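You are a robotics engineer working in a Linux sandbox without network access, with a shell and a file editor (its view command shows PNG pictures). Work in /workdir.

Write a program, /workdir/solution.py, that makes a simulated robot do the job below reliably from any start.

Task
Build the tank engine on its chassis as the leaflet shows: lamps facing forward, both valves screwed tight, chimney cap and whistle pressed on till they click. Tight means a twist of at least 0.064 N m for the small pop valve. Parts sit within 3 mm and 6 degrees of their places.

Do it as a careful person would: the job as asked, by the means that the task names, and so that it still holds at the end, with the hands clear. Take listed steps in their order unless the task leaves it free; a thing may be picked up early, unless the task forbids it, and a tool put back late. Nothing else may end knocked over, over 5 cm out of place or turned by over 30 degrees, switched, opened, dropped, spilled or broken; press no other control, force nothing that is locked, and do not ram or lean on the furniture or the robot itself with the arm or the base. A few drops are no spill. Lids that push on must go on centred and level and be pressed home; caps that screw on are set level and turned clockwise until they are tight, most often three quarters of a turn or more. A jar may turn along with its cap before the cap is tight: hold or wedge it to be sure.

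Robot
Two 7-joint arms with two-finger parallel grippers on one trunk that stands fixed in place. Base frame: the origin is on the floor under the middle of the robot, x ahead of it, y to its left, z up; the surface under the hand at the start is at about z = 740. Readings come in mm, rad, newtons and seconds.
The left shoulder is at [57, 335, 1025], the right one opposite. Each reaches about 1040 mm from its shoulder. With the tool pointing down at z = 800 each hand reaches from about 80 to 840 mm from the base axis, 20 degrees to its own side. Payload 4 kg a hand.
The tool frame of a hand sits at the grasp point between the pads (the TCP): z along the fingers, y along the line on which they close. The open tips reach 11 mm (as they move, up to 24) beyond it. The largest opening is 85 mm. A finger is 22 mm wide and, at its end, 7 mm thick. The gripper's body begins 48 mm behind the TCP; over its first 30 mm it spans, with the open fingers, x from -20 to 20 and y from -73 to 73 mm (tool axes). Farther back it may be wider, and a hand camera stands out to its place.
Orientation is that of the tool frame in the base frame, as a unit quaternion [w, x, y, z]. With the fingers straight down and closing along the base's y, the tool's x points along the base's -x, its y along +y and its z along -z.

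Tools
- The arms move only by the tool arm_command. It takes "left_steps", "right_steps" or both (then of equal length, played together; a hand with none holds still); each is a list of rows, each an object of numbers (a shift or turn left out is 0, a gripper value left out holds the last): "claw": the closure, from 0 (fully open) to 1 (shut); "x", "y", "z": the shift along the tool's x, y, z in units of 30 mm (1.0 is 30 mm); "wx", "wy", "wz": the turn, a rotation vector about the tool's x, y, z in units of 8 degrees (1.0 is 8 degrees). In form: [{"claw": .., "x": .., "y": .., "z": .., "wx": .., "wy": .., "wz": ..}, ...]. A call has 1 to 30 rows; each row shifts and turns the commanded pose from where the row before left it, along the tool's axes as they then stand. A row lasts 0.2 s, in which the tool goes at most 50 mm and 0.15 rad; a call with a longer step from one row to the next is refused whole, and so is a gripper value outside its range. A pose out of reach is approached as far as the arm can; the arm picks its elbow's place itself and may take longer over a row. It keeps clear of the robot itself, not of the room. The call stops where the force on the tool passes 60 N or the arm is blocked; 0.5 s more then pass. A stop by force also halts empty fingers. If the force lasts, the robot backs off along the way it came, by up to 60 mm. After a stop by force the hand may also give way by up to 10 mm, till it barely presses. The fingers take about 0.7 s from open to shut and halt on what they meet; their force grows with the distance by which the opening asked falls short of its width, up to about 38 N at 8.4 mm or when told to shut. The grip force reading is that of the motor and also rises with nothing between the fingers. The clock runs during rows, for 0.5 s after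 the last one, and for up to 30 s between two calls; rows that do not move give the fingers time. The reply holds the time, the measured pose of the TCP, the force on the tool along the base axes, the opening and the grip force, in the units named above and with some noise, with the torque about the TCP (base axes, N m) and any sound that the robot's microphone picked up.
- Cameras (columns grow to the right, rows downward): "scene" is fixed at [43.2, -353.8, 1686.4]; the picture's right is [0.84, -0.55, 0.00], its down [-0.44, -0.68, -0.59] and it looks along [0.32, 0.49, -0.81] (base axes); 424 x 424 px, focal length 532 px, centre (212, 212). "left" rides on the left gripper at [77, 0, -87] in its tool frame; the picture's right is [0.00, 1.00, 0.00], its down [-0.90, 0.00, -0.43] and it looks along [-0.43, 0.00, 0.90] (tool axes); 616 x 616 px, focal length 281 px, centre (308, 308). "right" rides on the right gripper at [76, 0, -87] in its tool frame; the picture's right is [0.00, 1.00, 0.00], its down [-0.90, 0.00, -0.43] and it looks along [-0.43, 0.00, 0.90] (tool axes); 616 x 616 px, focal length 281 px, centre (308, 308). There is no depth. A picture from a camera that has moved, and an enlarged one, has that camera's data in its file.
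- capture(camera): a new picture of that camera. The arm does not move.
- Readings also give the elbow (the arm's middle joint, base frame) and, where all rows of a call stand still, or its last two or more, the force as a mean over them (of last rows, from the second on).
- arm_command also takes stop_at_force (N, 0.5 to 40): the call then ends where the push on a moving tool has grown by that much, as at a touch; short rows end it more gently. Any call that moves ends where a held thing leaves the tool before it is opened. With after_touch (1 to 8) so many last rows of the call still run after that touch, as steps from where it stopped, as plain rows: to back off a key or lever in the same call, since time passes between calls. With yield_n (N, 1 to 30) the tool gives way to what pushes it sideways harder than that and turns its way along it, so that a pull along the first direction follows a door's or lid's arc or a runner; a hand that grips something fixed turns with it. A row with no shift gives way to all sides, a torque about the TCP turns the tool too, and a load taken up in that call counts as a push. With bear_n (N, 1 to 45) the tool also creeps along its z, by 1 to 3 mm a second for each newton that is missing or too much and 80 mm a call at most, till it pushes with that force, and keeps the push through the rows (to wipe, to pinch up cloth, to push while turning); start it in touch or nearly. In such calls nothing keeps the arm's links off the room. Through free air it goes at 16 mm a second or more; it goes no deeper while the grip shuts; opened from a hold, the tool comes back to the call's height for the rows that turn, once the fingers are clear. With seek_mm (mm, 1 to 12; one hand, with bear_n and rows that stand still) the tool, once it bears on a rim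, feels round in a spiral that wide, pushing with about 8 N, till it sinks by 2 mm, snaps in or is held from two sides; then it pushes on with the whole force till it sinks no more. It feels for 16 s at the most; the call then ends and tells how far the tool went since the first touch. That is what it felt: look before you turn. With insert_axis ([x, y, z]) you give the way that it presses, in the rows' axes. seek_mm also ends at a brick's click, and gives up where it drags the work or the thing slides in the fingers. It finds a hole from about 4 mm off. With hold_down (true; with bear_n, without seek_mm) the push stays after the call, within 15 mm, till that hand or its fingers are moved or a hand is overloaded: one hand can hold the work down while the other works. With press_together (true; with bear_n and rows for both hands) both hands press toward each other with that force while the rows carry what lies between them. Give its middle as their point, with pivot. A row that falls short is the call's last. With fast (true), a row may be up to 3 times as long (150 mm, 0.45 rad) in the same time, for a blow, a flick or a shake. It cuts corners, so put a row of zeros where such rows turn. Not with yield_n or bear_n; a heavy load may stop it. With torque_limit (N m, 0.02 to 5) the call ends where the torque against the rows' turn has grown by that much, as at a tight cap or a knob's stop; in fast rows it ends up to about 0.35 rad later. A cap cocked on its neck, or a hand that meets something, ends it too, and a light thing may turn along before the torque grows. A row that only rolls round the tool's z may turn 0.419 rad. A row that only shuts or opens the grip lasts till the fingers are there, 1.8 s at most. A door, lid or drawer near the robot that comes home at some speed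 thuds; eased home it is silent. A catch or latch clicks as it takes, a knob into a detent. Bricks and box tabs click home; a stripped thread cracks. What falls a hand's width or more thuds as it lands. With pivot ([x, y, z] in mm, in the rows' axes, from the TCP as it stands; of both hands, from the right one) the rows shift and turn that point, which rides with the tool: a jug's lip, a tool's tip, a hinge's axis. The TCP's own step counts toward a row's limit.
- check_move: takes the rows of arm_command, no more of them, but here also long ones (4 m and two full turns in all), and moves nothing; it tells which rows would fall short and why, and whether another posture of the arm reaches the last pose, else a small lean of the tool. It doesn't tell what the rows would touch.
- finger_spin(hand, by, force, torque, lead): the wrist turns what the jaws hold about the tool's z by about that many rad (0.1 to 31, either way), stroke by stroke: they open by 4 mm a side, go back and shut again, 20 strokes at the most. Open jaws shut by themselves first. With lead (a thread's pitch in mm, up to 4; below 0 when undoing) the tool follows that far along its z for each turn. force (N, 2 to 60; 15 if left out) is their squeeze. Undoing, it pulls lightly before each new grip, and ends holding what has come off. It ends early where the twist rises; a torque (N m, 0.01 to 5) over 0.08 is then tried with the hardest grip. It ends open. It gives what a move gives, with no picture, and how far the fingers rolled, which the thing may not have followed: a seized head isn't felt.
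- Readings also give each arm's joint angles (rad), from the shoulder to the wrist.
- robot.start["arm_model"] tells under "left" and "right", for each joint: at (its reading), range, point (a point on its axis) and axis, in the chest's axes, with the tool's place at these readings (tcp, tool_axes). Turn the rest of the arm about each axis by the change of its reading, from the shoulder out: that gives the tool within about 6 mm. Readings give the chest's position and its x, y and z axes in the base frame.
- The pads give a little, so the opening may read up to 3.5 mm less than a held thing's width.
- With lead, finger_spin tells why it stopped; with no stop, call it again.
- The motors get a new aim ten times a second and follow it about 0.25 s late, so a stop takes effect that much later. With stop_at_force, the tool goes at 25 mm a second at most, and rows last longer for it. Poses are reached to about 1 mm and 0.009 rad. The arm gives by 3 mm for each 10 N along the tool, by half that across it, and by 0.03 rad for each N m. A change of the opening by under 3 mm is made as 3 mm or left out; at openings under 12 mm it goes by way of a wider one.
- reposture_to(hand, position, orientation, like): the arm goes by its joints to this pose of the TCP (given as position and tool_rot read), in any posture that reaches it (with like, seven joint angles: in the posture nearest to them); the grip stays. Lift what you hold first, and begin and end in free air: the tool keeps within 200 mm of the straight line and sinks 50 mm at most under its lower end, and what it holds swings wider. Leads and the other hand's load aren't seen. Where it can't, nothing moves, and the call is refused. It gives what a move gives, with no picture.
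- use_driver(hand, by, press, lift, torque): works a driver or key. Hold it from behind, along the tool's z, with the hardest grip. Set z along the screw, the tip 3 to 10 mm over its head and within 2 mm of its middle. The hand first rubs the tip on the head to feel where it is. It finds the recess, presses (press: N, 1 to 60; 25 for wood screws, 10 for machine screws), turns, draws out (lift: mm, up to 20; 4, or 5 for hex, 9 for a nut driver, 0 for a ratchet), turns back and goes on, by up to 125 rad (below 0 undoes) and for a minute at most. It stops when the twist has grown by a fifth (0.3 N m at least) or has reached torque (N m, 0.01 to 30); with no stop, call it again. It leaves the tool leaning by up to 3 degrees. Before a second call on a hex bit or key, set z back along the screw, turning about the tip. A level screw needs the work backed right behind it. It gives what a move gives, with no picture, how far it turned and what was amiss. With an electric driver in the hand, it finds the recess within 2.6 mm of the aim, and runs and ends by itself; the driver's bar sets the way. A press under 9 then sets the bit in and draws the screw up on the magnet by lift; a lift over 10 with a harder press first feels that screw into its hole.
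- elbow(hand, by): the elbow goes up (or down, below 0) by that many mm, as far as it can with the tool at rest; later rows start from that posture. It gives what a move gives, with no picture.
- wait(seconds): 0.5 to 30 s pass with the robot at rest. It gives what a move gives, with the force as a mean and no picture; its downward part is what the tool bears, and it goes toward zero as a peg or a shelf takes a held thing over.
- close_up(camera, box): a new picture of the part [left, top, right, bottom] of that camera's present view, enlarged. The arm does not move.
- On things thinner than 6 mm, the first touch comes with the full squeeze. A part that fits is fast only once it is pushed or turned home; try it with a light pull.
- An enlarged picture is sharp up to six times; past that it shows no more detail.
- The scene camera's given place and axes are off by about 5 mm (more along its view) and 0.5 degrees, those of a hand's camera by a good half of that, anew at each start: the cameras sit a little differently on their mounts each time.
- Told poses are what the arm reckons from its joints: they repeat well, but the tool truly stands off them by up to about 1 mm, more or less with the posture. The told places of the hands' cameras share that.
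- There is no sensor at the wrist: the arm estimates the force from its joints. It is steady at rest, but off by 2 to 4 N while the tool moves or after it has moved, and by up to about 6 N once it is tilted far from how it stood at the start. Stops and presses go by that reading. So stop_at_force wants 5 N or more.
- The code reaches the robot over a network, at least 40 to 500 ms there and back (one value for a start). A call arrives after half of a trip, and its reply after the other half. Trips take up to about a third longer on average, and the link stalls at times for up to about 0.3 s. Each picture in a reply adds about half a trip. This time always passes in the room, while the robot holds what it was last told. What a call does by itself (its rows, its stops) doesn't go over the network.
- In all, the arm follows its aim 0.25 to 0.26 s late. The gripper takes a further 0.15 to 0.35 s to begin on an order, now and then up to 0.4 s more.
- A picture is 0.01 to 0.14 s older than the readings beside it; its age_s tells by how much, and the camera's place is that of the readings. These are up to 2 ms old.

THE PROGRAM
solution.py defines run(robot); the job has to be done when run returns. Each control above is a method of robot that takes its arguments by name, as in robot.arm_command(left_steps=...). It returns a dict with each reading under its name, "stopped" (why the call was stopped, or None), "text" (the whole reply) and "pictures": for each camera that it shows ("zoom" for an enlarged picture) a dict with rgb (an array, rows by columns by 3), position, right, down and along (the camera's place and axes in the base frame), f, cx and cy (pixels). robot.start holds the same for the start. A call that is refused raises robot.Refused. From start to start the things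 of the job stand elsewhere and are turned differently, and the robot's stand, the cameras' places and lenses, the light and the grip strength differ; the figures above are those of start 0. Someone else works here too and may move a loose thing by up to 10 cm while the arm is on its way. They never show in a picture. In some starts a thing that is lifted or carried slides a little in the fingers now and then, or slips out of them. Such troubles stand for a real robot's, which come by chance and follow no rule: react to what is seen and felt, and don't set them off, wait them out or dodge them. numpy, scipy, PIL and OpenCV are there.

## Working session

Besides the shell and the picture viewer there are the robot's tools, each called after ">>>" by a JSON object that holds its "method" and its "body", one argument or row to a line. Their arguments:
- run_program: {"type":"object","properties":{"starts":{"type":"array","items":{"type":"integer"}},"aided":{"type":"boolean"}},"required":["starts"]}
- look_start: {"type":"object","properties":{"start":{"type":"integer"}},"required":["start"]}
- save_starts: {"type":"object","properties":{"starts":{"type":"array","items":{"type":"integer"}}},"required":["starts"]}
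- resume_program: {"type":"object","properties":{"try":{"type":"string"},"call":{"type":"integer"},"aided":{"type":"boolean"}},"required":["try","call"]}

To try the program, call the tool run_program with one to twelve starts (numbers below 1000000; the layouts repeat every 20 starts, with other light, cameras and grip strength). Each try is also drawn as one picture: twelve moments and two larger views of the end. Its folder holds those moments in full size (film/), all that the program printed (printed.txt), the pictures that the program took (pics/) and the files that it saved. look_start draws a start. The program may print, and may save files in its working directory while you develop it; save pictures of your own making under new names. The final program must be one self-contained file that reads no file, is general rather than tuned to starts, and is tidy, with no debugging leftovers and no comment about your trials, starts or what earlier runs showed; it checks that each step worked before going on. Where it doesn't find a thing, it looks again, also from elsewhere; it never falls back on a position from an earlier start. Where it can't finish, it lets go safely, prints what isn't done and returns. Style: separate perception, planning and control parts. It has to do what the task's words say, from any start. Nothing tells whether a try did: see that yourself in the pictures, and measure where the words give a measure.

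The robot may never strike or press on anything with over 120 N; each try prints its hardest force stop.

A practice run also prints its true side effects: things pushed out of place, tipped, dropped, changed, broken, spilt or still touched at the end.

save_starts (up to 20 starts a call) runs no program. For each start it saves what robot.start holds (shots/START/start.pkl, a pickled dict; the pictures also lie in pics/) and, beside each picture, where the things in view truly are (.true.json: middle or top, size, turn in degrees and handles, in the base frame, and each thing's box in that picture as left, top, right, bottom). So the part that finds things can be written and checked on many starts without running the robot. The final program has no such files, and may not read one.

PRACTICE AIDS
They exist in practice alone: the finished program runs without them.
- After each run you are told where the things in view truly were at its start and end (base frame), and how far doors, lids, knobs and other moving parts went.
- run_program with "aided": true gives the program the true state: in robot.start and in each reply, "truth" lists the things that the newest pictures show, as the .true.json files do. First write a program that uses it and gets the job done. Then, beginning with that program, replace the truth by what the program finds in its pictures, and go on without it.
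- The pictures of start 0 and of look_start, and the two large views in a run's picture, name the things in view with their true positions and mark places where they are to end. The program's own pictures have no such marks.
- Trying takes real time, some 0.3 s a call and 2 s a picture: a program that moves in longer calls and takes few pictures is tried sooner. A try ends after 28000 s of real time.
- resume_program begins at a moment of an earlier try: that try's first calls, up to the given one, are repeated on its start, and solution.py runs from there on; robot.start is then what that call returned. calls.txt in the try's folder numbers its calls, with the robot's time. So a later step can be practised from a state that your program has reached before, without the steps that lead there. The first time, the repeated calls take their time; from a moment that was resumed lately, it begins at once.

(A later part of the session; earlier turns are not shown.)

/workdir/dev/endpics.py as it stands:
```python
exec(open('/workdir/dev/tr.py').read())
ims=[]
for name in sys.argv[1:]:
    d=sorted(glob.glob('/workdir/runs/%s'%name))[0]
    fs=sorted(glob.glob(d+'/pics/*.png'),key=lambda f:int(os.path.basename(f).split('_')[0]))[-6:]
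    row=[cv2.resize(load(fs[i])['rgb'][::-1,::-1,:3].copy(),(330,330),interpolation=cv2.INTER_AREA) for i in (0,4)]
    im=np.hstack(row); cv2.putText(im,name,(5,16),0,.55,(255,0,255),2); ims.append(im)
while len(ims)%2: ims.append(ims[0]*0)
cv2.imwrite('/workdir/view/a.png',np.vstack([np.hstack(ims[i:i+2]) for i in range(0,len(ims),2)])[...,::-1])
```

View /workdir/runs/043_start1006/film.png

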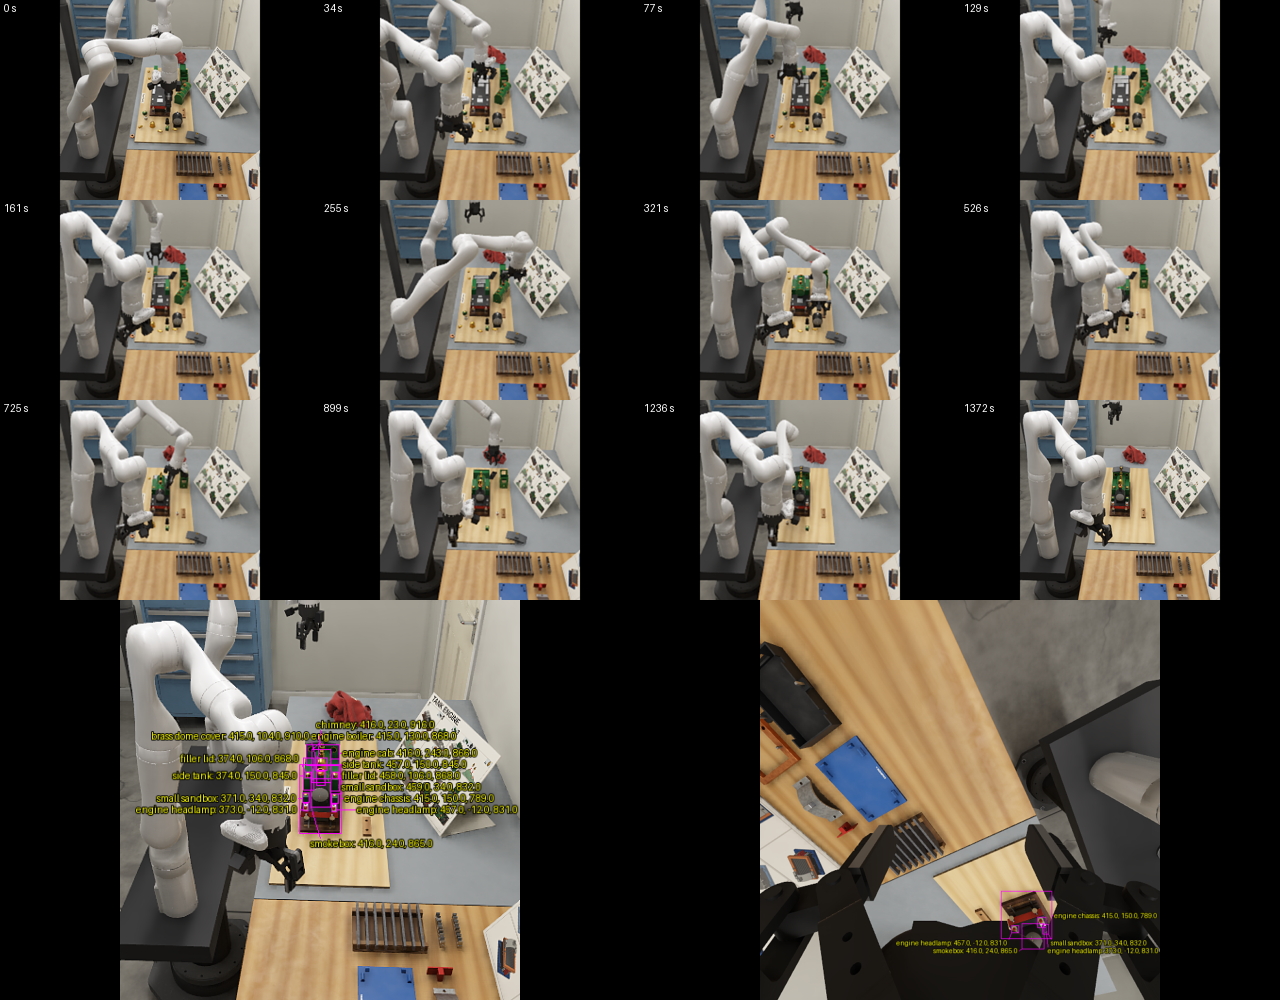

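```bash
cd /workdir && cmp solution.py dev/final_043.py && echo same && wc -l solution.py && ls runs | tail -15 && grep -n "open(\|pickle\|truth\|\.save\|imwrite" solution.py | head
```

```text
same
2617 solution.py
042_start93
042_start94
042_start99
043_start1000
043_start1001
043_start1002
043_start1003
043_start1004
043_start1005
043_start1006
043_start1007
043_start1008
043_start1009
043_start1010
043_start1011
```

>>> {"method": "run_program", "body": {
  "starts": [1012,1013,1014,1015,1016,1017,1018,1019,1032,1035,1036,1038]
}}

```text
start 1012: the program ran to its end; ended at 1402 s after 727 calls; force stops 0; side effects: none; picture: runs/044_start1012/film.png
truly, at the start (base frame, mm): engine chassis middle [515.0, 200.0, 789.0], turned -90.0 degrees; side tank middle [468.0, 500.0, 772.0], turned -90.0 degrees; filler lid middle [600.0, 420.0, 755.0], turned -26.0 degrees; small sandbox middle [413.0, 7.0, 759.0], turned -144.0 degrees; engine headlamp middle [488.0, -46.0, 758.0], turned 73.0 degrees; side tank middle [528.0, 500.0, 772.0], turned -90.0 degrees; filler lid middle [416.0, 416.0, 755.0], turned 29.0 degrees; small sandbox middle [565.0, -56.0, 759.0], turned -6.0 degrees; engine headlamp middle [596.0, -107.0, 758.0], turned -25.0 degrees; smokebox middle [688.0, -59.0, 792.0], turned -113.0 degrees; engine boiler middle [659.0, 197.0, 795.0], turned -70.0 degrees; chimney middle [609.0, -33.0, 767.0], turned 125.0 degrees; brass dome cover middle [509.0, -97.0, 763.0], turned -129.0 degrees; coal bunker middle [670.0, 525.0, 774.0], turned 0.0 degrees; coal load middle [600.0, 500.0, 758.0], turned -13.0 degrees; engine cab middle [685.0, 374.0, 793.0], turned -107.0 degrees
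truly, at the end (base frame, mm): engine chassis middle [515.0, 201.0, 789.0], turned -90.0 degrees; side tank middle [557.0, 201.0, 845.0], turned -90.0 degrees; filler lid middle [472.0, 157.0, 868.0], turned 28.0 degrees; small sandbox middle [559.0, 85.0, 832.0], turned 90.0 degrees; engine headlamp middle [474.0, 38.0, 831.0], turned -90.0 degrees; side tank middle [473.0, 201.0, 845.0], turned -90.0 degrees; filler lid middle [557.0, 157.0, 868.0], turned 27.0 degrees; small sandbox middle [471.0, 85.0, 832.0], turned -90.0 degrees; engine headlamp middle [557.0, 38.0, 831.0], turned -90.0 degrees; smokebox middle [515.0, 75.0, 865.0], turned -90.0 degrees; engine boiler middle [515.0, 181.0, 868.0], turned -90.0 degrees; chimney middle [515.0, 75.0, 916.0], turned 135.0 degrees; brass dome cover middle [515.0, 156.0, 910.0], turned -104.0 degrees; coal bunker middle [515.0, 346.0, 847.0], turned -90.0 degrees; coal load middle [515.0, 346.0, 874.0], turned -90.0 degrees; engine cab middle [515.0, 294.0, 866.0], turned -90.0 degrees
left side tank: the side tank is not where it was
The engine is built.

start 1013: the program ran to its end; ended at 1358 s after 761 calls; force stops 0; side effects: none; picture: runs/044_start1013/film.png
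truly, at the start (base frame, mm): engine chassis middle [465.0, 150.0, 789.0], turned -90.0 degrees; side tank middle [418.0, 450.0, 772.0], turned -90.0 degrees; filler lid middle [364.0, 480.0, 755.0], turned -90.0 degrees; small sandbox middle [528.0, -160.0, 759.0], turned 82.0 degrees; engine headlamp middle [450.0, -127.0, 758.0], turned -12.0 degrees; side tank middle [478.0, 450.0, 772.0], turned -90.0 degrees; filler lid middle [364.0, 425.0, 755.0], turned -90.0 degrees; small sandbox middle [575.0, -19.0, 759.0], turned -33.0 degrees; engine headlamp middle [377.0, -40.0, 758.0], turned 147.0 degrees; smokebox middle [392.0, -105.0, 792.0], turned -68.0 degrees; engine boiler middle [605.0, 156.0, 795.0], turned -90.0 degrees; chimney middle [488.0, -118.0, 767.0], turned -2.0 degrees; brass dome cover middle [364.0, -172.0, 763.0], turned 32.0 degrees; coal bunker middle [620.0, 475.0, 774.0], turned 0.0 degrees; coal load middle [542.0, 462.0, 758.0], turned 0.0 degrees; engine cab middle [621.0, 328.0, 793.0], turned 0.0 degrees
truly, at the end (base frame, mm): engine chassis middle [465.0, 150.0, 789.0], turned -90.0 degrees; side tank middle [424.0, 150.0, 845.0], turned -90.0 degrees; filler lid middle [508.0, 106.0, 868.0], turned -107.0 degrees; small sandbox middle [509.0, 34.0, 832.0], turned -90.0 degrees; engine headlamp middle [424.0, -12.0, 831.0], turned -90.0 degrees; side tank middle [508.0, 150.0, 845.0], turned -90.0 degrees; filler lid middle [424.0, 106.0, 868.0], turned -90.0 degrees; small sandbox middle [421.0, 34.0, 832.0], turned 90.0 degrees; engine headlamp middle [507.0, -11.0, 831.0], turned -90.0 degrees; smokebox middle [466.0, 24.0, 865.0], turned -90.0 degrees; engine boiler middle [465.0, 130.0, 868.0], turned -90.0 degrees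; chimney middle [466.0, 24.0, 916.0], turned -22.0 degrees; brass dome cover middle [465.0, 105.0, 910.0], turned 26.0 degrees; coal bunker middle [465.0, 295.0, 847.0], turned -90.0 degrees; coal load middle [465.0, 296.0, 874.0], turned -90.0 degrees; engine cab middle [465.0, 243.0, 866.0], turned 90.0 degrees
front valve: the valve slipped out of the fingers
bunker: the bunker slipped out of the fingers
The engine is built.

start 1014: the program ran to its end; ended at 7063 s after 4448 calls; force stops 0; side effects: chimney cap on the floor; picture: runs/044_start1014/film.png
truly, at the start (base frame, mm): engine chassis middle [515.0, 200.0, 789.0], turned -90.0 degrees; side tank middle [468.0, 500.0, 772.0], turned -90.0 degrees; filler lid middle [414.0, 530.0, 755.0], turned -90.0 degrees; small sandbox middle [411.0, -62.0, 759.0], turned 109.0 degrees; engine headlamp middle [455.0, -80.0, 758.0], turned -168.0 degrees; side tank middle [528.0, 500.0, 772.0], turned -90.0 degrees; filler lid middle [428.0, 485.0, 755.0], turned -57.0 degrees; small sandbox middle [464.0, -119.0, 759.0], turned -177.0 degrees; engine headlamp middle [430.0, 12.0, 758.0], turned -120.0 degrees; smokebox middle [589.0, -73.0, 792.0], turned -29.0 degrees; engine boiler middle [630.0, 225.0, 795.0], turned -98.0 degrees; chimney middle [422.0, -124.0, 767.0], turned -154.0 degrees; brass dome cover middle [412.0, 140.0, 763.0], turned -51.0 degrees; coal bunker middle [670.0, 525.0, 774.0], turned 0.0 degrees; coal load middle [590.0, 457.0, 758.0], turned 24.0 degrees; engine cab middle [671.0, 378.0, 793.0], turned 0.0 degrees
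truly, at the end (base frame, mm): engine chassis middle [515.0, 200.0, 789.0], turned -90.0 degrees; side tank middle [473.0, 200.0, 845.0], turned -90.0 degrees; small sandbox middle [411.0, -62.0, 759.0], turned 109.0 degrees; engine headlamp middle [455.0, -80.0, 758.0], turned -168.0 degrees; side tank middle [558.0, 199.0, 845.0], turned -90.0 degrees; filler lid middle [473.0, 156.0, 868.0], turned -70.0 degrees; small sandbox middle [464.0, -119.0, 759.0], turned -177.0 degrees; engine headlamp middle [430.0, 12.0, 758.0], turned -120.0 degrees; smokebox middle [515.0, 75.0, 865.0], turned -90.0 degrees; engine boiler middle [515.0, 180.0, 868.0], turned -90.0 degrees; chimney middle [514.0, 74.0, 916.0], turned -152.0 degrees; brass dome cover middle [515.0, 154.0, 910.0], turned 73.0 degrees; coal bunker middle [670.0, 525.0, 774.0], turned 0.0 degrees; coal load middle [590.0, 457.0, 758.0], turned 24.0 degrees; engine cab middle [671.0, 378.0, 793.0], turned 0.0 degrees; cab roof middle [692.0, -185.0, 763.0], turned 49.0 degrees
left side tank: the side tank is not where it was
chimney cap: the chimney cap slipped out of the fingers
Not done: chimney cap, bunker, coal, cab, roof, whistle, left lamp, right lamp, left sandbox, right sandbox.

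start 1015: the program ran to its end; ended at 1435 s after 783 calls; force stops 0; side effects: none; picture: runs/044_start1015/film.png
truly, at the start (base frame, mm): engine chassis middle [415.0, 200.0, 789.0], turned -90.0 degrees; side tank middle [368.0, 500.0, 772.0], turned -90.0 degrees; filler lid middle [314.0, 530.0, 755.0], turned -90.0 degrees; small sandbox middle [512.0, 76.0, 759.0], turned -102.0 degrees; engine headlamp middle [330.0, -58.0, 758.0], turned 8.0 degrees; side tank middle [428.0, 500.0, 772.0], turned -90.0 degrees; filler lid middle [484.0, 416.0, 755.0], turned 40.0 degrees; small sandbox middle [365.0, -100.0, 759.0], turned -90.0 degrees; engine headlamp middle [467.0, -36.0, 758.0], turned 21.0 degrees; smokebox middle [520.0, -54.0, 792.0], turned -90.0 degrees; engine boiler middle [555.0, 206.0, 795.0], turned -90.0 degrees; chimney middle [510.0, 19.0, 767.0], turned -98.0 degrees; brass dome cover middle [588.0, -78.0, 763.0], turned -98.0 degrees; coal bunker middle [570.0, 525.0, 774.0], turned 0.0 degrees; coal load middle [492.0, 512.0, 758.0], turned 0.0 degrees; engine cab middle [571.0, 378.0, 793.0], turned 0.0 degrees
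truly, at the end (base frame, mm): engine chassis middle [415.0, 200.0, 789.0], turned -90.0 degrees; side tank middle [373.0, 200.0, 845.0], turned -90.0 degrees; filler lid middle [373.0, 155.0, 868.0], turned -122.0 degrees; small sandbox middle [459.0, 84.0, 832.0], turned -90.0 degrees; engine headlamp middle [457.0, 39.0, 831.0], turned -90.0 degrees; side tank middle [457.0, 200.0, 845.0], turned -90.0 degrees; small sandbox middle [371.0, 84.0, 832.0], turned 90.0 degrees; engine headlamp middle [373.0, 39.0, 831.0], turned -90.0 degrees; smokebox middle [415.0, 74.0, 865.0], turned -90.0 degrees; engine boiler middle [415.0, 181.0, 868.0], turned -90.0 degrees; chimney middle [415.0, 73.0, 916.0], turned -93.0 degrees; brass dome cover middle [414.0, 156.0, 910.0], turned -66.0 degrees; coal bunker middle [415.0, 345.0, 847.0], turned -90.0 degrees; coal load middle [416.0, 345.0, 874.0], turned -90.0 degrees; engine cab middle [415.0, 293.0, 866.0], turned 90.0 degrees; cab roof middle [415.0, 294.0, 917.0], turned -90.0 degrees
smokebox: the smokebox is not where it was
chimney: the chimney slipped out of the fingers
The engine is built.

start 1016: the program ran to its end; ended at 1330 s after 677 calls; force stops 0; side effects: none; picture: runs/044_start1016/film.png
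truly, at the start (base frame, mm): engine chassis middle [465.0, 250.0, 789.0], turned -90.0 degrees; side tank middle [418.0, 550.0, 772.0], turned -90.0 degrees; filler lid middle [376.0, 571.0, 755.0], turned -39.0 degrees; small sandbox middle [373.0, 126.0, 759.0], turned 118.0 degrees; engine headlamp middle [546.0, -6.0, 758.0], turned -69.0 degrees; side tank middle [478.0, 550.0, 772.0], turned -90.0 degrees; filler lid middle [364.0, 525.0, 755.0], turned -90.0 degrees; small sandbox middle [398.0, -45.0, 759.0], turned 85.0 degrees; engine headlamp middle [633.0, 135.0, 758.0], turned -7.0 degrees; smokebox middle [604.0, 27.0, 792.0], turned -166.0 degrees; engine boiler middle [605.0, 256.0, 795.0], turned -90.0 degrees; chimney middle [461.0, 26.0, 767.0], turned 75.0 degrees; brass dome cover middle [507.0, -4.0, 763.0], turned 94.0 degrees; coal bunker middle [620.0, 575.0, 774.0], turned 0.0 degrees; coal load middle [542.0, 562.0, 758.0], turned 0.0 degrees; engine cab middle [621.0, 428.0, 793.0], turned 0.0 degrees
truly, at the end (base frame, mm): engine chassis middle [465.0, 250.0, 789.0], turned -90.0 degrees; side tank middle [423.0, 250.0, 845.0], turned -90.0 degrees; filler lid middle [508.0, 205.0, 868.0], turned -69.0 degrees; small sandbox middle [509.0, 134.0, 832.0], turned -90.0 degrees; engine headlamp middle [508.0, 88.0, 831.0], turned -89.0 degrees; side tank middle [508.0, 249.0, 845.0], turned -90.0 degrees; filler lid middle [423.0, 205.0, 868.0], turned -128.0 degrees; small sandbox middle [421.0, 134.0, 832.0], turned 90.0 degrees; engine headlamp middle [424.0, 87.0, 831.0], turned -90.0 degrees; smokebox middle [465.0, 124.0, 865.0], turned -90.0 degrees; engine boiler middle [465.0, 230.0, 868.0], turned -90.0 degrees; chimney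 middle [465.0, 124.0, 916.0], turned 101.0 degrees; brass dome cover middle [466.0, 204.0, 910.0], turned 94.0 degrees; coal bunker middle [466.0, 395.0, 847.0], turned -90.0 degrees; coal load middle [466.0, 395.0, 874.0], turned -90.0 degrees; engine cab middle [466.0, 343.0, 866.0], turned -90.0 degrees
The engine is built.

start 1017: the program ran to its end; ended at 1390 s after 790 calls; force stops 0; side effects: none; picture: runs/044_start1017/film.png
truly, at the start (base frame, mm): engine chassis middle [515.0, 200.0, 789.0], turned -90.0 degrees; side tank middle [468.0, 500.0, 772.0], turned -90.0 degrees; filler lid middle [414.0, 530.0, 755.0], turned -90.0 degrees; small sandbox middle [540.0, -72.0, 759.0], turned 143.0 degrees; engine headlamp middle [417.0, 129.0, 758.0], turned -70.0 degrees; side tank middle [528.0, 500.0, 772.0], turned -90.0 degrees; filler lid middle [416.0, 437.0, 755.0], turned -1.0 degrees; small sandbox middle [412.0, 19.0, 759.0], turned 20.0 degrees; engine headlamp middle [601.0, 97.0, 758.0], turned 158.0 degrees; smokebox middle [626.0, -18.0, 792.0], turned -5.0 degrees; engine boiler middle [655.0, 206.0, 795.0], turned -90.0 degrees; chimney middle [631.0, -85.0, 767.0], turned -31.0 degrees; brass dome cover middle [493.0, -105.0, 763.0], turned 20.0 degrees; coal bunker middle [670.0, 525.0, 774.0], turned 0.0 degrees; coal load middle [592.0, 512.0, 758.0], turned 0.0 degrees; engine cab middle [671.0, 378.0, 793.0], turned 0.0 degrees
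truly, at the end (base frame, mm): engine chassis middle [515.0, 200.0, 789.0], turned -90.0 degrees; side tank middle [557.0, 200.0, 845.0], turned -90.0 degrees; filler lid middle [557.0, 156.0, 868.0], turned -115.0 degrees; small sandbox middle [559.0, 84.0, 832.0], turned -90.0 degrees; engine headlamp middle [474.0, 38.0, 831.0], turned -90.0 degrees; side tank middle [473.0, 200.0, 845.0], turned -90.0 degrees; filler lid middle [473.0, 156.0, 868.0], turned -1.0 degrees; small sandbox middle [471.0, 85.0, 832.0], turned -91.0 degrees; engine headlamp middle [557.0, 38.0, 831.0], turned -91.0 degrees; smokebox middle [515.0, 75.0, 865.0], turned -90.0 degrees; engine boiler middle [515.0, 180.0, 868.0], turned -90.0 degrees; chimney middle [515.0, 75.0, 916.0], turned -10.0 degrees; brass dome cover middle [515.0, 155.0, 910.0], turned 46.0 degrees; coal bunker middle [515.0, 345.0, 847.0], turned -90.0 degrees; coal load middle [516.0, 345.0, 874.0], turned -90.0 degrees; engine cab middle [516.0, 293.0, 866.0], turned 90.0 degrees
smokebox: the smokebox lies otherwise than it seemed
The engine is built.

start 1018: the program ran to its end; ended at 1400 s after 789 calls; force stops 0; side effects: none; picture: runs/044_start1018/film.png
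truly, at the start (base frame, mm): engine chassis middle [415.0, 200.0, 789.0], turned -90.0 degrees; side tank middle [368.0, 500.0, 772.0], turned -90.0 degrees; filler lid middle [517.0, 436.0, 755.0], turned -59.0 degrees; small sandbox middle [511.0, 29.0, 759.0], turned 12.0 degrees; engine headlamp middle [310.0, 101.0, 758.0], turned -135.0 degrees; side tank middle [428.0, 500.0, 772.0], turned -90.0 degrees; filler lid middle [327.0, 469.0, 755.0], turned 32.0 degrees; small sandbox middle [367.0, -53.0, 759.0], turned 92.0 degrees; engine headlamp middle [333.0, -59.0, 758.0], turned -38.0 degrees; smokebox middle [520.0, -54.0, 792.0], turned -90.0 degrees; engine boiler middle [555.0, 206.0, 795.0], turned -90.0 degrees; chimney middle [573.0, -75.0, 767.0], turned 8.0 degrees; brass dome cover middle [425.0, -105.0, 763.0], turned -90.0 degrees; coal bunker middle [555.0, 524.0, 774.0], turned -171.0 degrees; coal load middle [492.0, 512.0, 758.0], turned 0.0 degrees; engine cab middle [571.0, 378.0, 793.0], turned 0.0 degrees
truly, at the end (base frame, mm): engine chassis middle [415.0, 200.0, 789.0], turned -90.0 degrees; side tank middle [373.0, 200.0, 845.0], turned -90.0 degrees; filler lid middle [373.0, 157.0, 868.0], turned -86.0 degrees; small sandbox middle [459.0, 84.0, 832.0], turned 90.0 degrees; engine headlamp middle [458.0, 38.0, 831.0], turned -90.0 degrees; side tank middle [458.0, 200.0, 845.0], turned -90.0 degrees; filler lid middle [458.0, 156.0, 868.0], turned 4.0 degrees; small sandbox middle [371.0, 85.0, 832.0], turned 89.0 degrees; engine headlamp middle [374.0, 38.0, 831.0], turned -90.0 degrees; smokebox middle [416.0, 75.0, 865.0], turned -90.0 degrees; engine boiler middle [415.0, 181.0, 868.0], turned -90.0 degrees; chimney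 middle [416.0, 75.0, 916.0], turned 41.0 degrees; brass dome cover middle [416.0, 156.0, 910.0], turned -87.0 degrees; coal bunker middle [415.0, 346.0, 847.0], turned 90.0 degrees; coal load middle [416.0, 345.0, 874.0], turned -90.0 degrees; engine cab middle [416.0, 294.0, 866.0], turned 90.0 degrees
The engine is built.

start 1019: the program ran to its end; ended at 1793 s after 904 calls; force stops 0; side effects: none; picture: runs/044_start1019/film.png
truly, at the start (base frame, mm): engine chassis middle [465.0, 200.0, 789.0], turned -90.0 degrees; side tank middle [422.0, 517.0, 772.0], turned -92.0 degrees; filler lid middle [364.0, 530.0, 755.0], turned -90.0 degrees; small sandbox middle [561.0, -108.0, 759.0], turned -131.0 degrees; engine headlamp middle [366.0, 157.0, 758.0], turned 2.0 degrees; side tank middle [478.0, 500.0, 772.0], turned -90.0 degrees; filler lid middle [375.0, 427.0, 755.0], turned -125.0 degrees; small sandbox middle [415.0, -100.0, 759.0], turned -90.0 degrees; engine headlamp middle [599.0, -93.0, 758.0], turned 89.0 degrees; smokebox middle [526.0, -45.0, 792.0], turned 81.0 degrees; engine boiler middle [605.0, 206.0, 795.0], turned -90.0 degrees; chimney middle [372.0, 68.0, 767.0], turned 153.0 degrees; brass dome cover middle [400.0, -26.0, 763.0], turned 27.0 degrees; coal bunker middle [620.0, 525.0, 774.0], turned 0.0 degrees; coal load middle [534.0, 453.0, 758.0], turned -176.0 degrees; engine cab middle [636.0, 365.0, 793.0], turned -14.0 degrees
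truly, at the end (base frame, mm): engine chassis middle [465.0, 200.0, 789.0], turned -90.0 degrees; side tank middle [423.0, 199.0, 845.0], turned -90.0 degrees; filler lid middle [507.0, 155.0, 868.0], turned -123.0 degrees; small sandbox middle [509.0, 83.0, 832.0], turned 90.0 degrees; engine headlamp middle [424.0, 38.0, 831.0], turned -90.0 degrees; side tank middle [507.0, 199.0, 845.0], turned -90.0 degrees; filler lid middle [423.0, 155.0, 868.0], turned -125.0 degrees; small sandbox middle [422.0, 84.0, 832.0], turned 90.0 degrees; engine headlamp middle [507.0, 37.0, 831.0], turned -90.0 degrees; smokebox middle [465.0, 74.0, 865.0], turned -90.0 degrees; engine boiler middle [465.0, 180.0, 868.0], turned -90.0 degrees; chimney middle [466.0, 73.0, 916.0], turned -48.0 degrees; brass dome cover middle [465.0, 155.0, 910.0], turned 68.0 degrees; coal bunker middle [466.0, 344.0, 847.0], turned -90.0 degrees; coal load middle [466.0, 345.0, 874.0], turned 90.0 degrees; engine cab middle [466.0, 293.0, 866.0], turned -90.0 degrees
chimney: the chimney slipped out of the fingers
The engine is built.

start 1032: the program ran to its end; ended at 1269 s after 717 calls; force stops 0; side effects: none; picture: runs/044_start1032/film.png
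truly, at the start (base frame, mm): engine chassis middle [515.0, 200.0, 789.0], turned -90.0 degrees; side tank middle [468.0, 500.0, 772.0], turned -90.0 degrees; filler lid middle [600.0, 420.0, 755.0], turned -26.0 degrees; small sandbox middle [413.0, 7.0, 759.0], turned -144.0 degrees; engine headlamp middle [488.0, -46.0, 758.0], turned 73.0 degrees; side tank middle [528.0, 500.0, 772.0], turned -90.0 degrees; filler lid middle [416.0, 416.0, 755.0], turned 28.0 degrees; small sandbox middle [565.0, -56.0, 759.0], turned -6.0 degrees; engine headlamp middle [596.0, -107.0, 758.0], turned -25.0 degrees; smokebox middle [688.0, -60.0, 792.0], turned -113.0 degrees; engine boiler middle [659.0, 197.0, 795.0], turned -70.0 degrees; chimney middle [609.0, -33.0, 767.0], turned 125.0 degrees; brass dome cover middle [509.0, -97.0, 763.0], turned -129.0 degrees; coal bunker middle [670.0, 525.0, 774.0], turned 0.0 degrees; coal load middle [600.0, 500.0, 758.0], turned -14.0 degrees; engine cab middle [685.0, 374.0, 793.0], turned -107.0 degrees
truly, at the end (base frame, mm): engine chassis middle [515.0, 200.0, 789.0], turned -90.0 degrees; side tank middle [557.0, 200.0, 845.0], turned -90.0 degrees; filler lid middle [473.0, 156.0, 868.0], turned 35.0 degrees; small sandbox middle [559.0, 84.0, 832.0], turned 91.0 degrees; engine headlamp middle [473.0, 38.0, 831.0], turned -90.0 degrees; side tank middle [473.0, 200.0, 845.0], turned -90.0 degrees; filler lid middle [557.0, 156.0, 868.0], turned 35.0 degrees; small sandbox middle [471.0, 84.0, 832.0], turned -89.0 degrees; engine headlamp middle [557.0, 38.0, 831.0], turned -90.0 degrees; smokebox middle [516.0, 75.0, 865.0], turned -90.0 degrees; engine boiler middle [515.0, 181.0, 868.0], turned -90.0 degrees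; chimney middle [516.0, 75.0, 916.0], turned 144.0 degrees; brass dome cover middle [515.0, 156.0, 910.0], turned -112.0 degrees; coal bunker middle [516.0, 345.0, 847.0], turned -90.0 degrees; coal load middle [516.0, 344.0, 874.0], turned -90.0 degrees; engine cab middle [515.0, 293.0, 866.0], turned -90.0 degrees
chimney: the chimney is not where it was
The engine is built.

start 1035: the program ran to its end; ended at 1205 s after 694 calls; force stops 0; side effects: none; picture: runs/044_start1035/film.png
truly, at the start (base frame, mm): engine chassis middle [415.0, 200.0, 789.0], turned -90.0 degrees; side tank middle [368.0, 500.0, 772.0], turned -90.0 degrees; filler lid middle [314.0, 530.0, 755.0], turned -90.0 degrees; small sandbox middle [512.0, 76.0, 759.0], turned -102.0 degrees; engine headlamp middle [330.0, -58.0, 758.0], turned 8.0 degrees; side tank middle [428.0, 500.0, 772.0], turned -90.0 degrees; filler lid middle [484.0, 416.0, 755.0], turned 40.0 degrees; small sandbox middle [365.0, -100.0, 759.0], turned -90.0 degrees; engine headlamp middle [467.0, -36.0, 758.0], turned 21.0 degrees; smokebox middle [520.0, -54.0, 792.0], turned -90.0 degrees; engine boiler middle [555.0, 206.0, 795.0], turned -90.0 degrees; chimney middle [510.0, 19.0, 767.0], turned -98.0 degrees; brass dome cover middle [588.0, -78.0, 763.0], turned -98.0 degrees; coal bunker middle [570.0, 525.0, 774.0], turned 0.0 degrees; coal load middle [492.0, 512.0, 758.0], turned 0.0 degrees; engine cab middle [571.0, 378.0, 793.0], turned 0.0 degrees
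truly, at the end (base frame, mm): engine chassis middle [415.0, 200.0, 789.0], turned -90.0 degrees; side tank middle [373.0, 200.0, 845.0], turned -90.0 degrees; filler lid middle [374.0, 155.0, 868.0], turned -126.0 degrees; small sandbox middle [459.0, 84.0, 832.0], turned -90.0 degrees; engine headlamp middle [457.0, 38.0, 831.0], turned -90.0 degrees; side tank middle [457.0, 200.0, 845.0], turned -90.0 degrees; filler lid middle [457.0, 155.0, 868.0], turned 17.0 degrees; small sandbox middle [371.0, 84.0, 832.0], turned 90.0 degrees; engine headlamp middle [373.0, 37.0, 831.0], turned -90.0 degrees; smokebox middle [416.0, 74.0, 865.0], turned -90.0 degrees; engine boiler middle [415.0, 181.0, 868.0], turned -90.0 degrees; chimney middle [416.0, 73.0, 916.0], turned -102.0 degrees; brass dome cover middle [415.0, 155.0, 910.0], turned -76.0 degrees; coal bunker middle [415.0, 345.0, 847.0], turned -90.0 degrees; coal load middle [416.0, 345.0, 874.0], turned -90.0 degrees; engine cab middle [416.0, 293.0, 866.0], turned 90.0 degrees
The engine is built.

start 1036: the program ran to its end; ended at 1246 s after 709 calls; force stops 0; side effects: none; picture: runs/044_start1036/film.png
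truly, at the start (base frame, mm): engine chassis middle [465.0, 250.0, 789.0], turned -90.0 degrees; side tank middle [418.0, 550.0, 772.0], turned -90.0 degrees; filler lid middle [376.0, 571.0, 755.0], turned -39.0 degrees; small sandbox middle [373.0, 126.0, 759.0], turned 118.0 degrees; engine headlamp middle [546.0, -6.0, 758.0], turned -69.0 degrees; side tank middle [478.0, 550.0, 772.0], turned -90.0 degrees; filler lid middle [364.0, 525.0, 755.0], turned -90.0 degrees; small sandbox middle [398.0, -45.0, 759.0], turned 85.0 degrees; engine headlamp middle [633.0, 135.0, 758.0], turned -7.0 degrees; smokebox middle [604.0, 27.0, 792.0], turned -166.0 degrees; engine boiler middle [605.0, 256.0, 795.0], turned -90.0 degrees; chimney middle [461.0, 26.0, 767.0], turned 75.0 degrees; brass dome cover middle [507.0, -4.0, 763.0], turned 94.0 degrees; coal bunker middle [620.0, 575.0, 774.0], turned 0.0 degrees; coal load middle [542.0, 562.0, 758.0], turned 0.0 degrees; engine cab middle [621.0, 428.0, 793.0], turned 0.0 degrees
truly, at the end (base frame, mm): engine chassis middle [465.0, 250.0, 789.0], turned -90.0 degrees; side tank middle [424.0, 250.0, 845.0], turned -90.0 degrees; small sandbox middle [510.0, 134.0, 832.0], turned -90.0 degrees; engine headlamp middle [507.0, 88.0, 831.0], turned -91.0 degrees; side tank middle [507.0, 250.0, 845.0], turned -90.0 degrees; filler lid middle [424.0, 206.0, 868.0], turned -120.0 degrees; small sandbox middle [422.0, 134.0, 832.0], turned 90.0 degrees; engine headlamp middle [423.0, 89.0, 831.0], turned -90.0 degrees; smokebox middle [465.0, 125.0, 865.0], turned -90.0 degrees; engine boiler middle [465.0, 231.0, 868.0], turned -90.0 degrees; chimney middle [465.0, 124.0, 916.0], turned 120.0 degrees; brass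 dome cover middle [465.0, 205.0, 910.0], turned 97.0 degrees; coal bunker middle [466.0, 395.0, 847.0], turned -90.0 degrees; coal load middle [466.0, 395.0, 874.0], turned -90.0 degrees; engine cab middle [465.0, 343.0, 866.0], turned -90.0 degrees; cab roof middle [465.0, 343.0, 917.0], turned -90.0 degrees
smokebox: the smokebox is not where it was
The engine is built.

start 1038: the program ran to its end; ended at 1596 s after 789 calls; force stops 0; side effects: none; picture: runs/044_start1038/film.png
truly, at the start (base frame, mm): engine chassis middle [415.0, 200.0, 789.0], turned -90.0 degrees; side tank middle [368.0, 500.0, 772.0], turned -90.0 degrees; filler lid middle [517.0, 436.0, 755.0], turned -59.0 degrees; small sandbox middle [511.0, 29.0, 759.0], turned 12.0 degrees; engine headlamp middle [310.0, 101.0, 758.0], turned -135.0 degrees; side tank middle [428.0, 500.0, 772.0], turned -90.0 degrees; filler lid middle [327.0, 469.0, 755.0], turned 32.0 degrees; small sandbox middle [367.0, -53.0, 759.0], turned 92.0 degrees; engine headlamp middle [333.0, -59.0, 758.0], turned -38.0 degrees; smokebox middle [520.0, -54.0, 792.0], turned -90.0 degrees; engine boiler middle [555.0, 206.0, 795.0], turned -90.0 degrees; chimney middle [573.0, -75.0, 767.0], turned 8.0 degrees; brass dome cover middle [425.0, -105.0, 763.0], turned -90.0 degrees; coal bunker middle [555.0, 524.0, 774.0], turned -171.0 degrees; coal load middle [492.0, 512.0, 758.0], turned 0.0 degrees; engine cab middle [571.0, 378.0, 793.0], turned 0.0 degrees
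truly, at the end (base frame, mm): engine chassis middle [415.0, 200.0, 789.0], turned -90.0 degrees; side tank middle [373.0, 200.0, 845.0], turned -90.0 degrees; filler lid middle [373.0, 156.0, 868.0], turned -78.0 degrees; small sandbox middle [371.0, 85.0, 832.0], turned -90.0 degrees; engine headlamp middle [457.0, 38.0, 831.0], turned -90.0 degrees; side tank middle [457.0, 201.0, 845.0], turned -90.0 degrees; filler lid middle [456.0, 157.0, 868.0], turned 7.0 degrees; small sandbox middle [459.0, 84.0, 832.0], turned -90.0 degrees; engine headlamp middle [373.0, 38.0, 831.0], turned -90.0 degrees; smokebox middle [415.0, 74.0, 865.0], turned -90.0 degrees; engine boiler middle [415.0, 181.0, 868.0], turned -90.0 degrees; chimney middle [415.0, 74.0, 916.0], turned 26.0 degrees; brass dome cover middle [415.0, 156.0, 910.0], turned -94.0 degrees; coal bunker middle [416.0, 345.0, 847.0], turned 90.0 degrees; coal load middle [416.0, 345.0, 874.0], turned -90.0 degrees; engine cab middle [416.0, 293.0, 866.0], turned 90.0 degrees
The engine is built.
```

```bash
cd /workdir && python dev/endpics.py 044_start1012 044_start1013 044_start1014 044_start1015 044_start1016 044_start1017 044_start1018 044_start1019 044_start1032 044_start1035 044_start1036 044_start1038; cat runs/044_start1014/printed.txt; ls runs/044_start1014/pics | wc -l; sed -n 1,40p dev/endmeasure.py
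```

```text
left side tank: the side tank is not where it was
chimney cap: the chimney cap slipped out of the fingers
Not done: chimney cap, bunker, coal, cab, roof, whistle, left lamp, right lamp, left sandbox, right sandbox.
2650
"""Offline: from the last pictures of a run, where valves, cap, roof and whistle sit on what carries them (mm, deg)."""
exec(open('/workdir/dev/tr.py').read())
CH={0:(382,237,-92),1:(465,200,-90),2:(365,200,-90),3:(465,250,-90),4:(465,200,-90),5:(515,150,-90),6:(415,150,-90),7:(415,200,-90),8:(465,150,-90),9:(515,250,-90),10:(365,100,-90),11:(465,150,-90),
    13:(465,150,-90),14:(515,200,-90),15:(415,200,-90),17:(515,200,-90),19:(465,200,-90)}
for a in sys.argv[1:]:
    if '=' in a: k,v=a.split('='); CH[int(k)]=tuple(map(float,v.split(',')))
for name in [a for a in sys.argv[1:] if '=' not in a]:
    d='/workdir/runs/'+name; x,y,yaw=CH[int(name.split('start')[1])%20]
    fs=sorted(glob.glob(d+'/pics/*.png'),key=lambda f:int(os.path.basename(f).split('_')[0]))[-12:]
    views=[View(load(f)) for f in fs]; views=[v for v in views if v.eye[2]>1020]
    P={'chassis':up(x,y,yaw)}; K={'chassis':CHASSIS}
    for s in LEAFLET: P[s.name]=P[s.on]@shift(*s.at); K[s.name]=s.kind
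    skins=lambda names:[(K[n].mesh,P[n]) for n in names]
    class Whole(Mesh):
        def __init__(s,names):
            ms=[(K[n].mesh,inverse(P['chassis'])@P[n]) for n in names]; off=np.cumsum([0]+[len(m.quads) for m,_ in ms])
            s.quads=np.concatenate([apply(T,m.quads) for m,T in ms]); s.colours=np.concatenate([m.colours for m,_ in ms]); s.ends=np.concatenate([apply(T,m.ends) for m,T in ms])
            s.sides=np.concatenate([m.sides+o for (m,_),o in zip(ms,off)]); s.sharp=np.concatenate([m.sharp for m,_ in ms]); s.normals=np.concatenate([m.normals@T[:3,:3].T for m,T in ms])
            s.offsets=(s.normals*s.quads[:,0]).sum(1); c=s.quads.reshape(-1,3); s.middle=(c.min(0)+c.max(0))/2; s.radius=np.linalg.norm(c-s.middle,axis=1).max()
    small=['rear valve','front valve','chimney cap','whistle']
    W=Whole([n for n in P if n not in small+['coal']])
    for v in views:
        fit(W,P['chassis'],[v],looseness(P['chassis'],.01,.01),skins(small),(7,5,3,2,1.5,1),mount=np.eye(4))
    out=[]
    for n in ['roof']+small:
        s=[s for s in LEAFLET if s.name==n][0]; k=K[n]; others=skins([m for m in P if m!=n]); vs=[v for v in views if v.within(v.project(apply(P[n],k.mesh.middle))[0],15)]
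        def f(kind,T,oth,sh=2,tu=(3,3,20)): return fit(kind.mesh,T,vs,with_symmetry(kind,T,looseness(T,sh,tu,pivot=apply(T,kind.mesh.middle))),oth,(4,2.5,1.5,1))
        r=max((f(k,raised(P[n],h)@turn(Z,a),others) for a in ((0,15,30,45) if k is VALVE else (0,)) for h in (0,3)),key=lambda r:r.support)
        e=r.pose[:3,3]-P[n][:3,3]; out.append('%s xy %.1f z %+.1f tilt %.1f s%.2f'%(n.split()[0],np.linalg.norm(e[:2]),e[2],angle_between(r.pose[:3,2],Z),r.support))
    print(name[-9:],len(views),' | '.join(out),flush=True)
```

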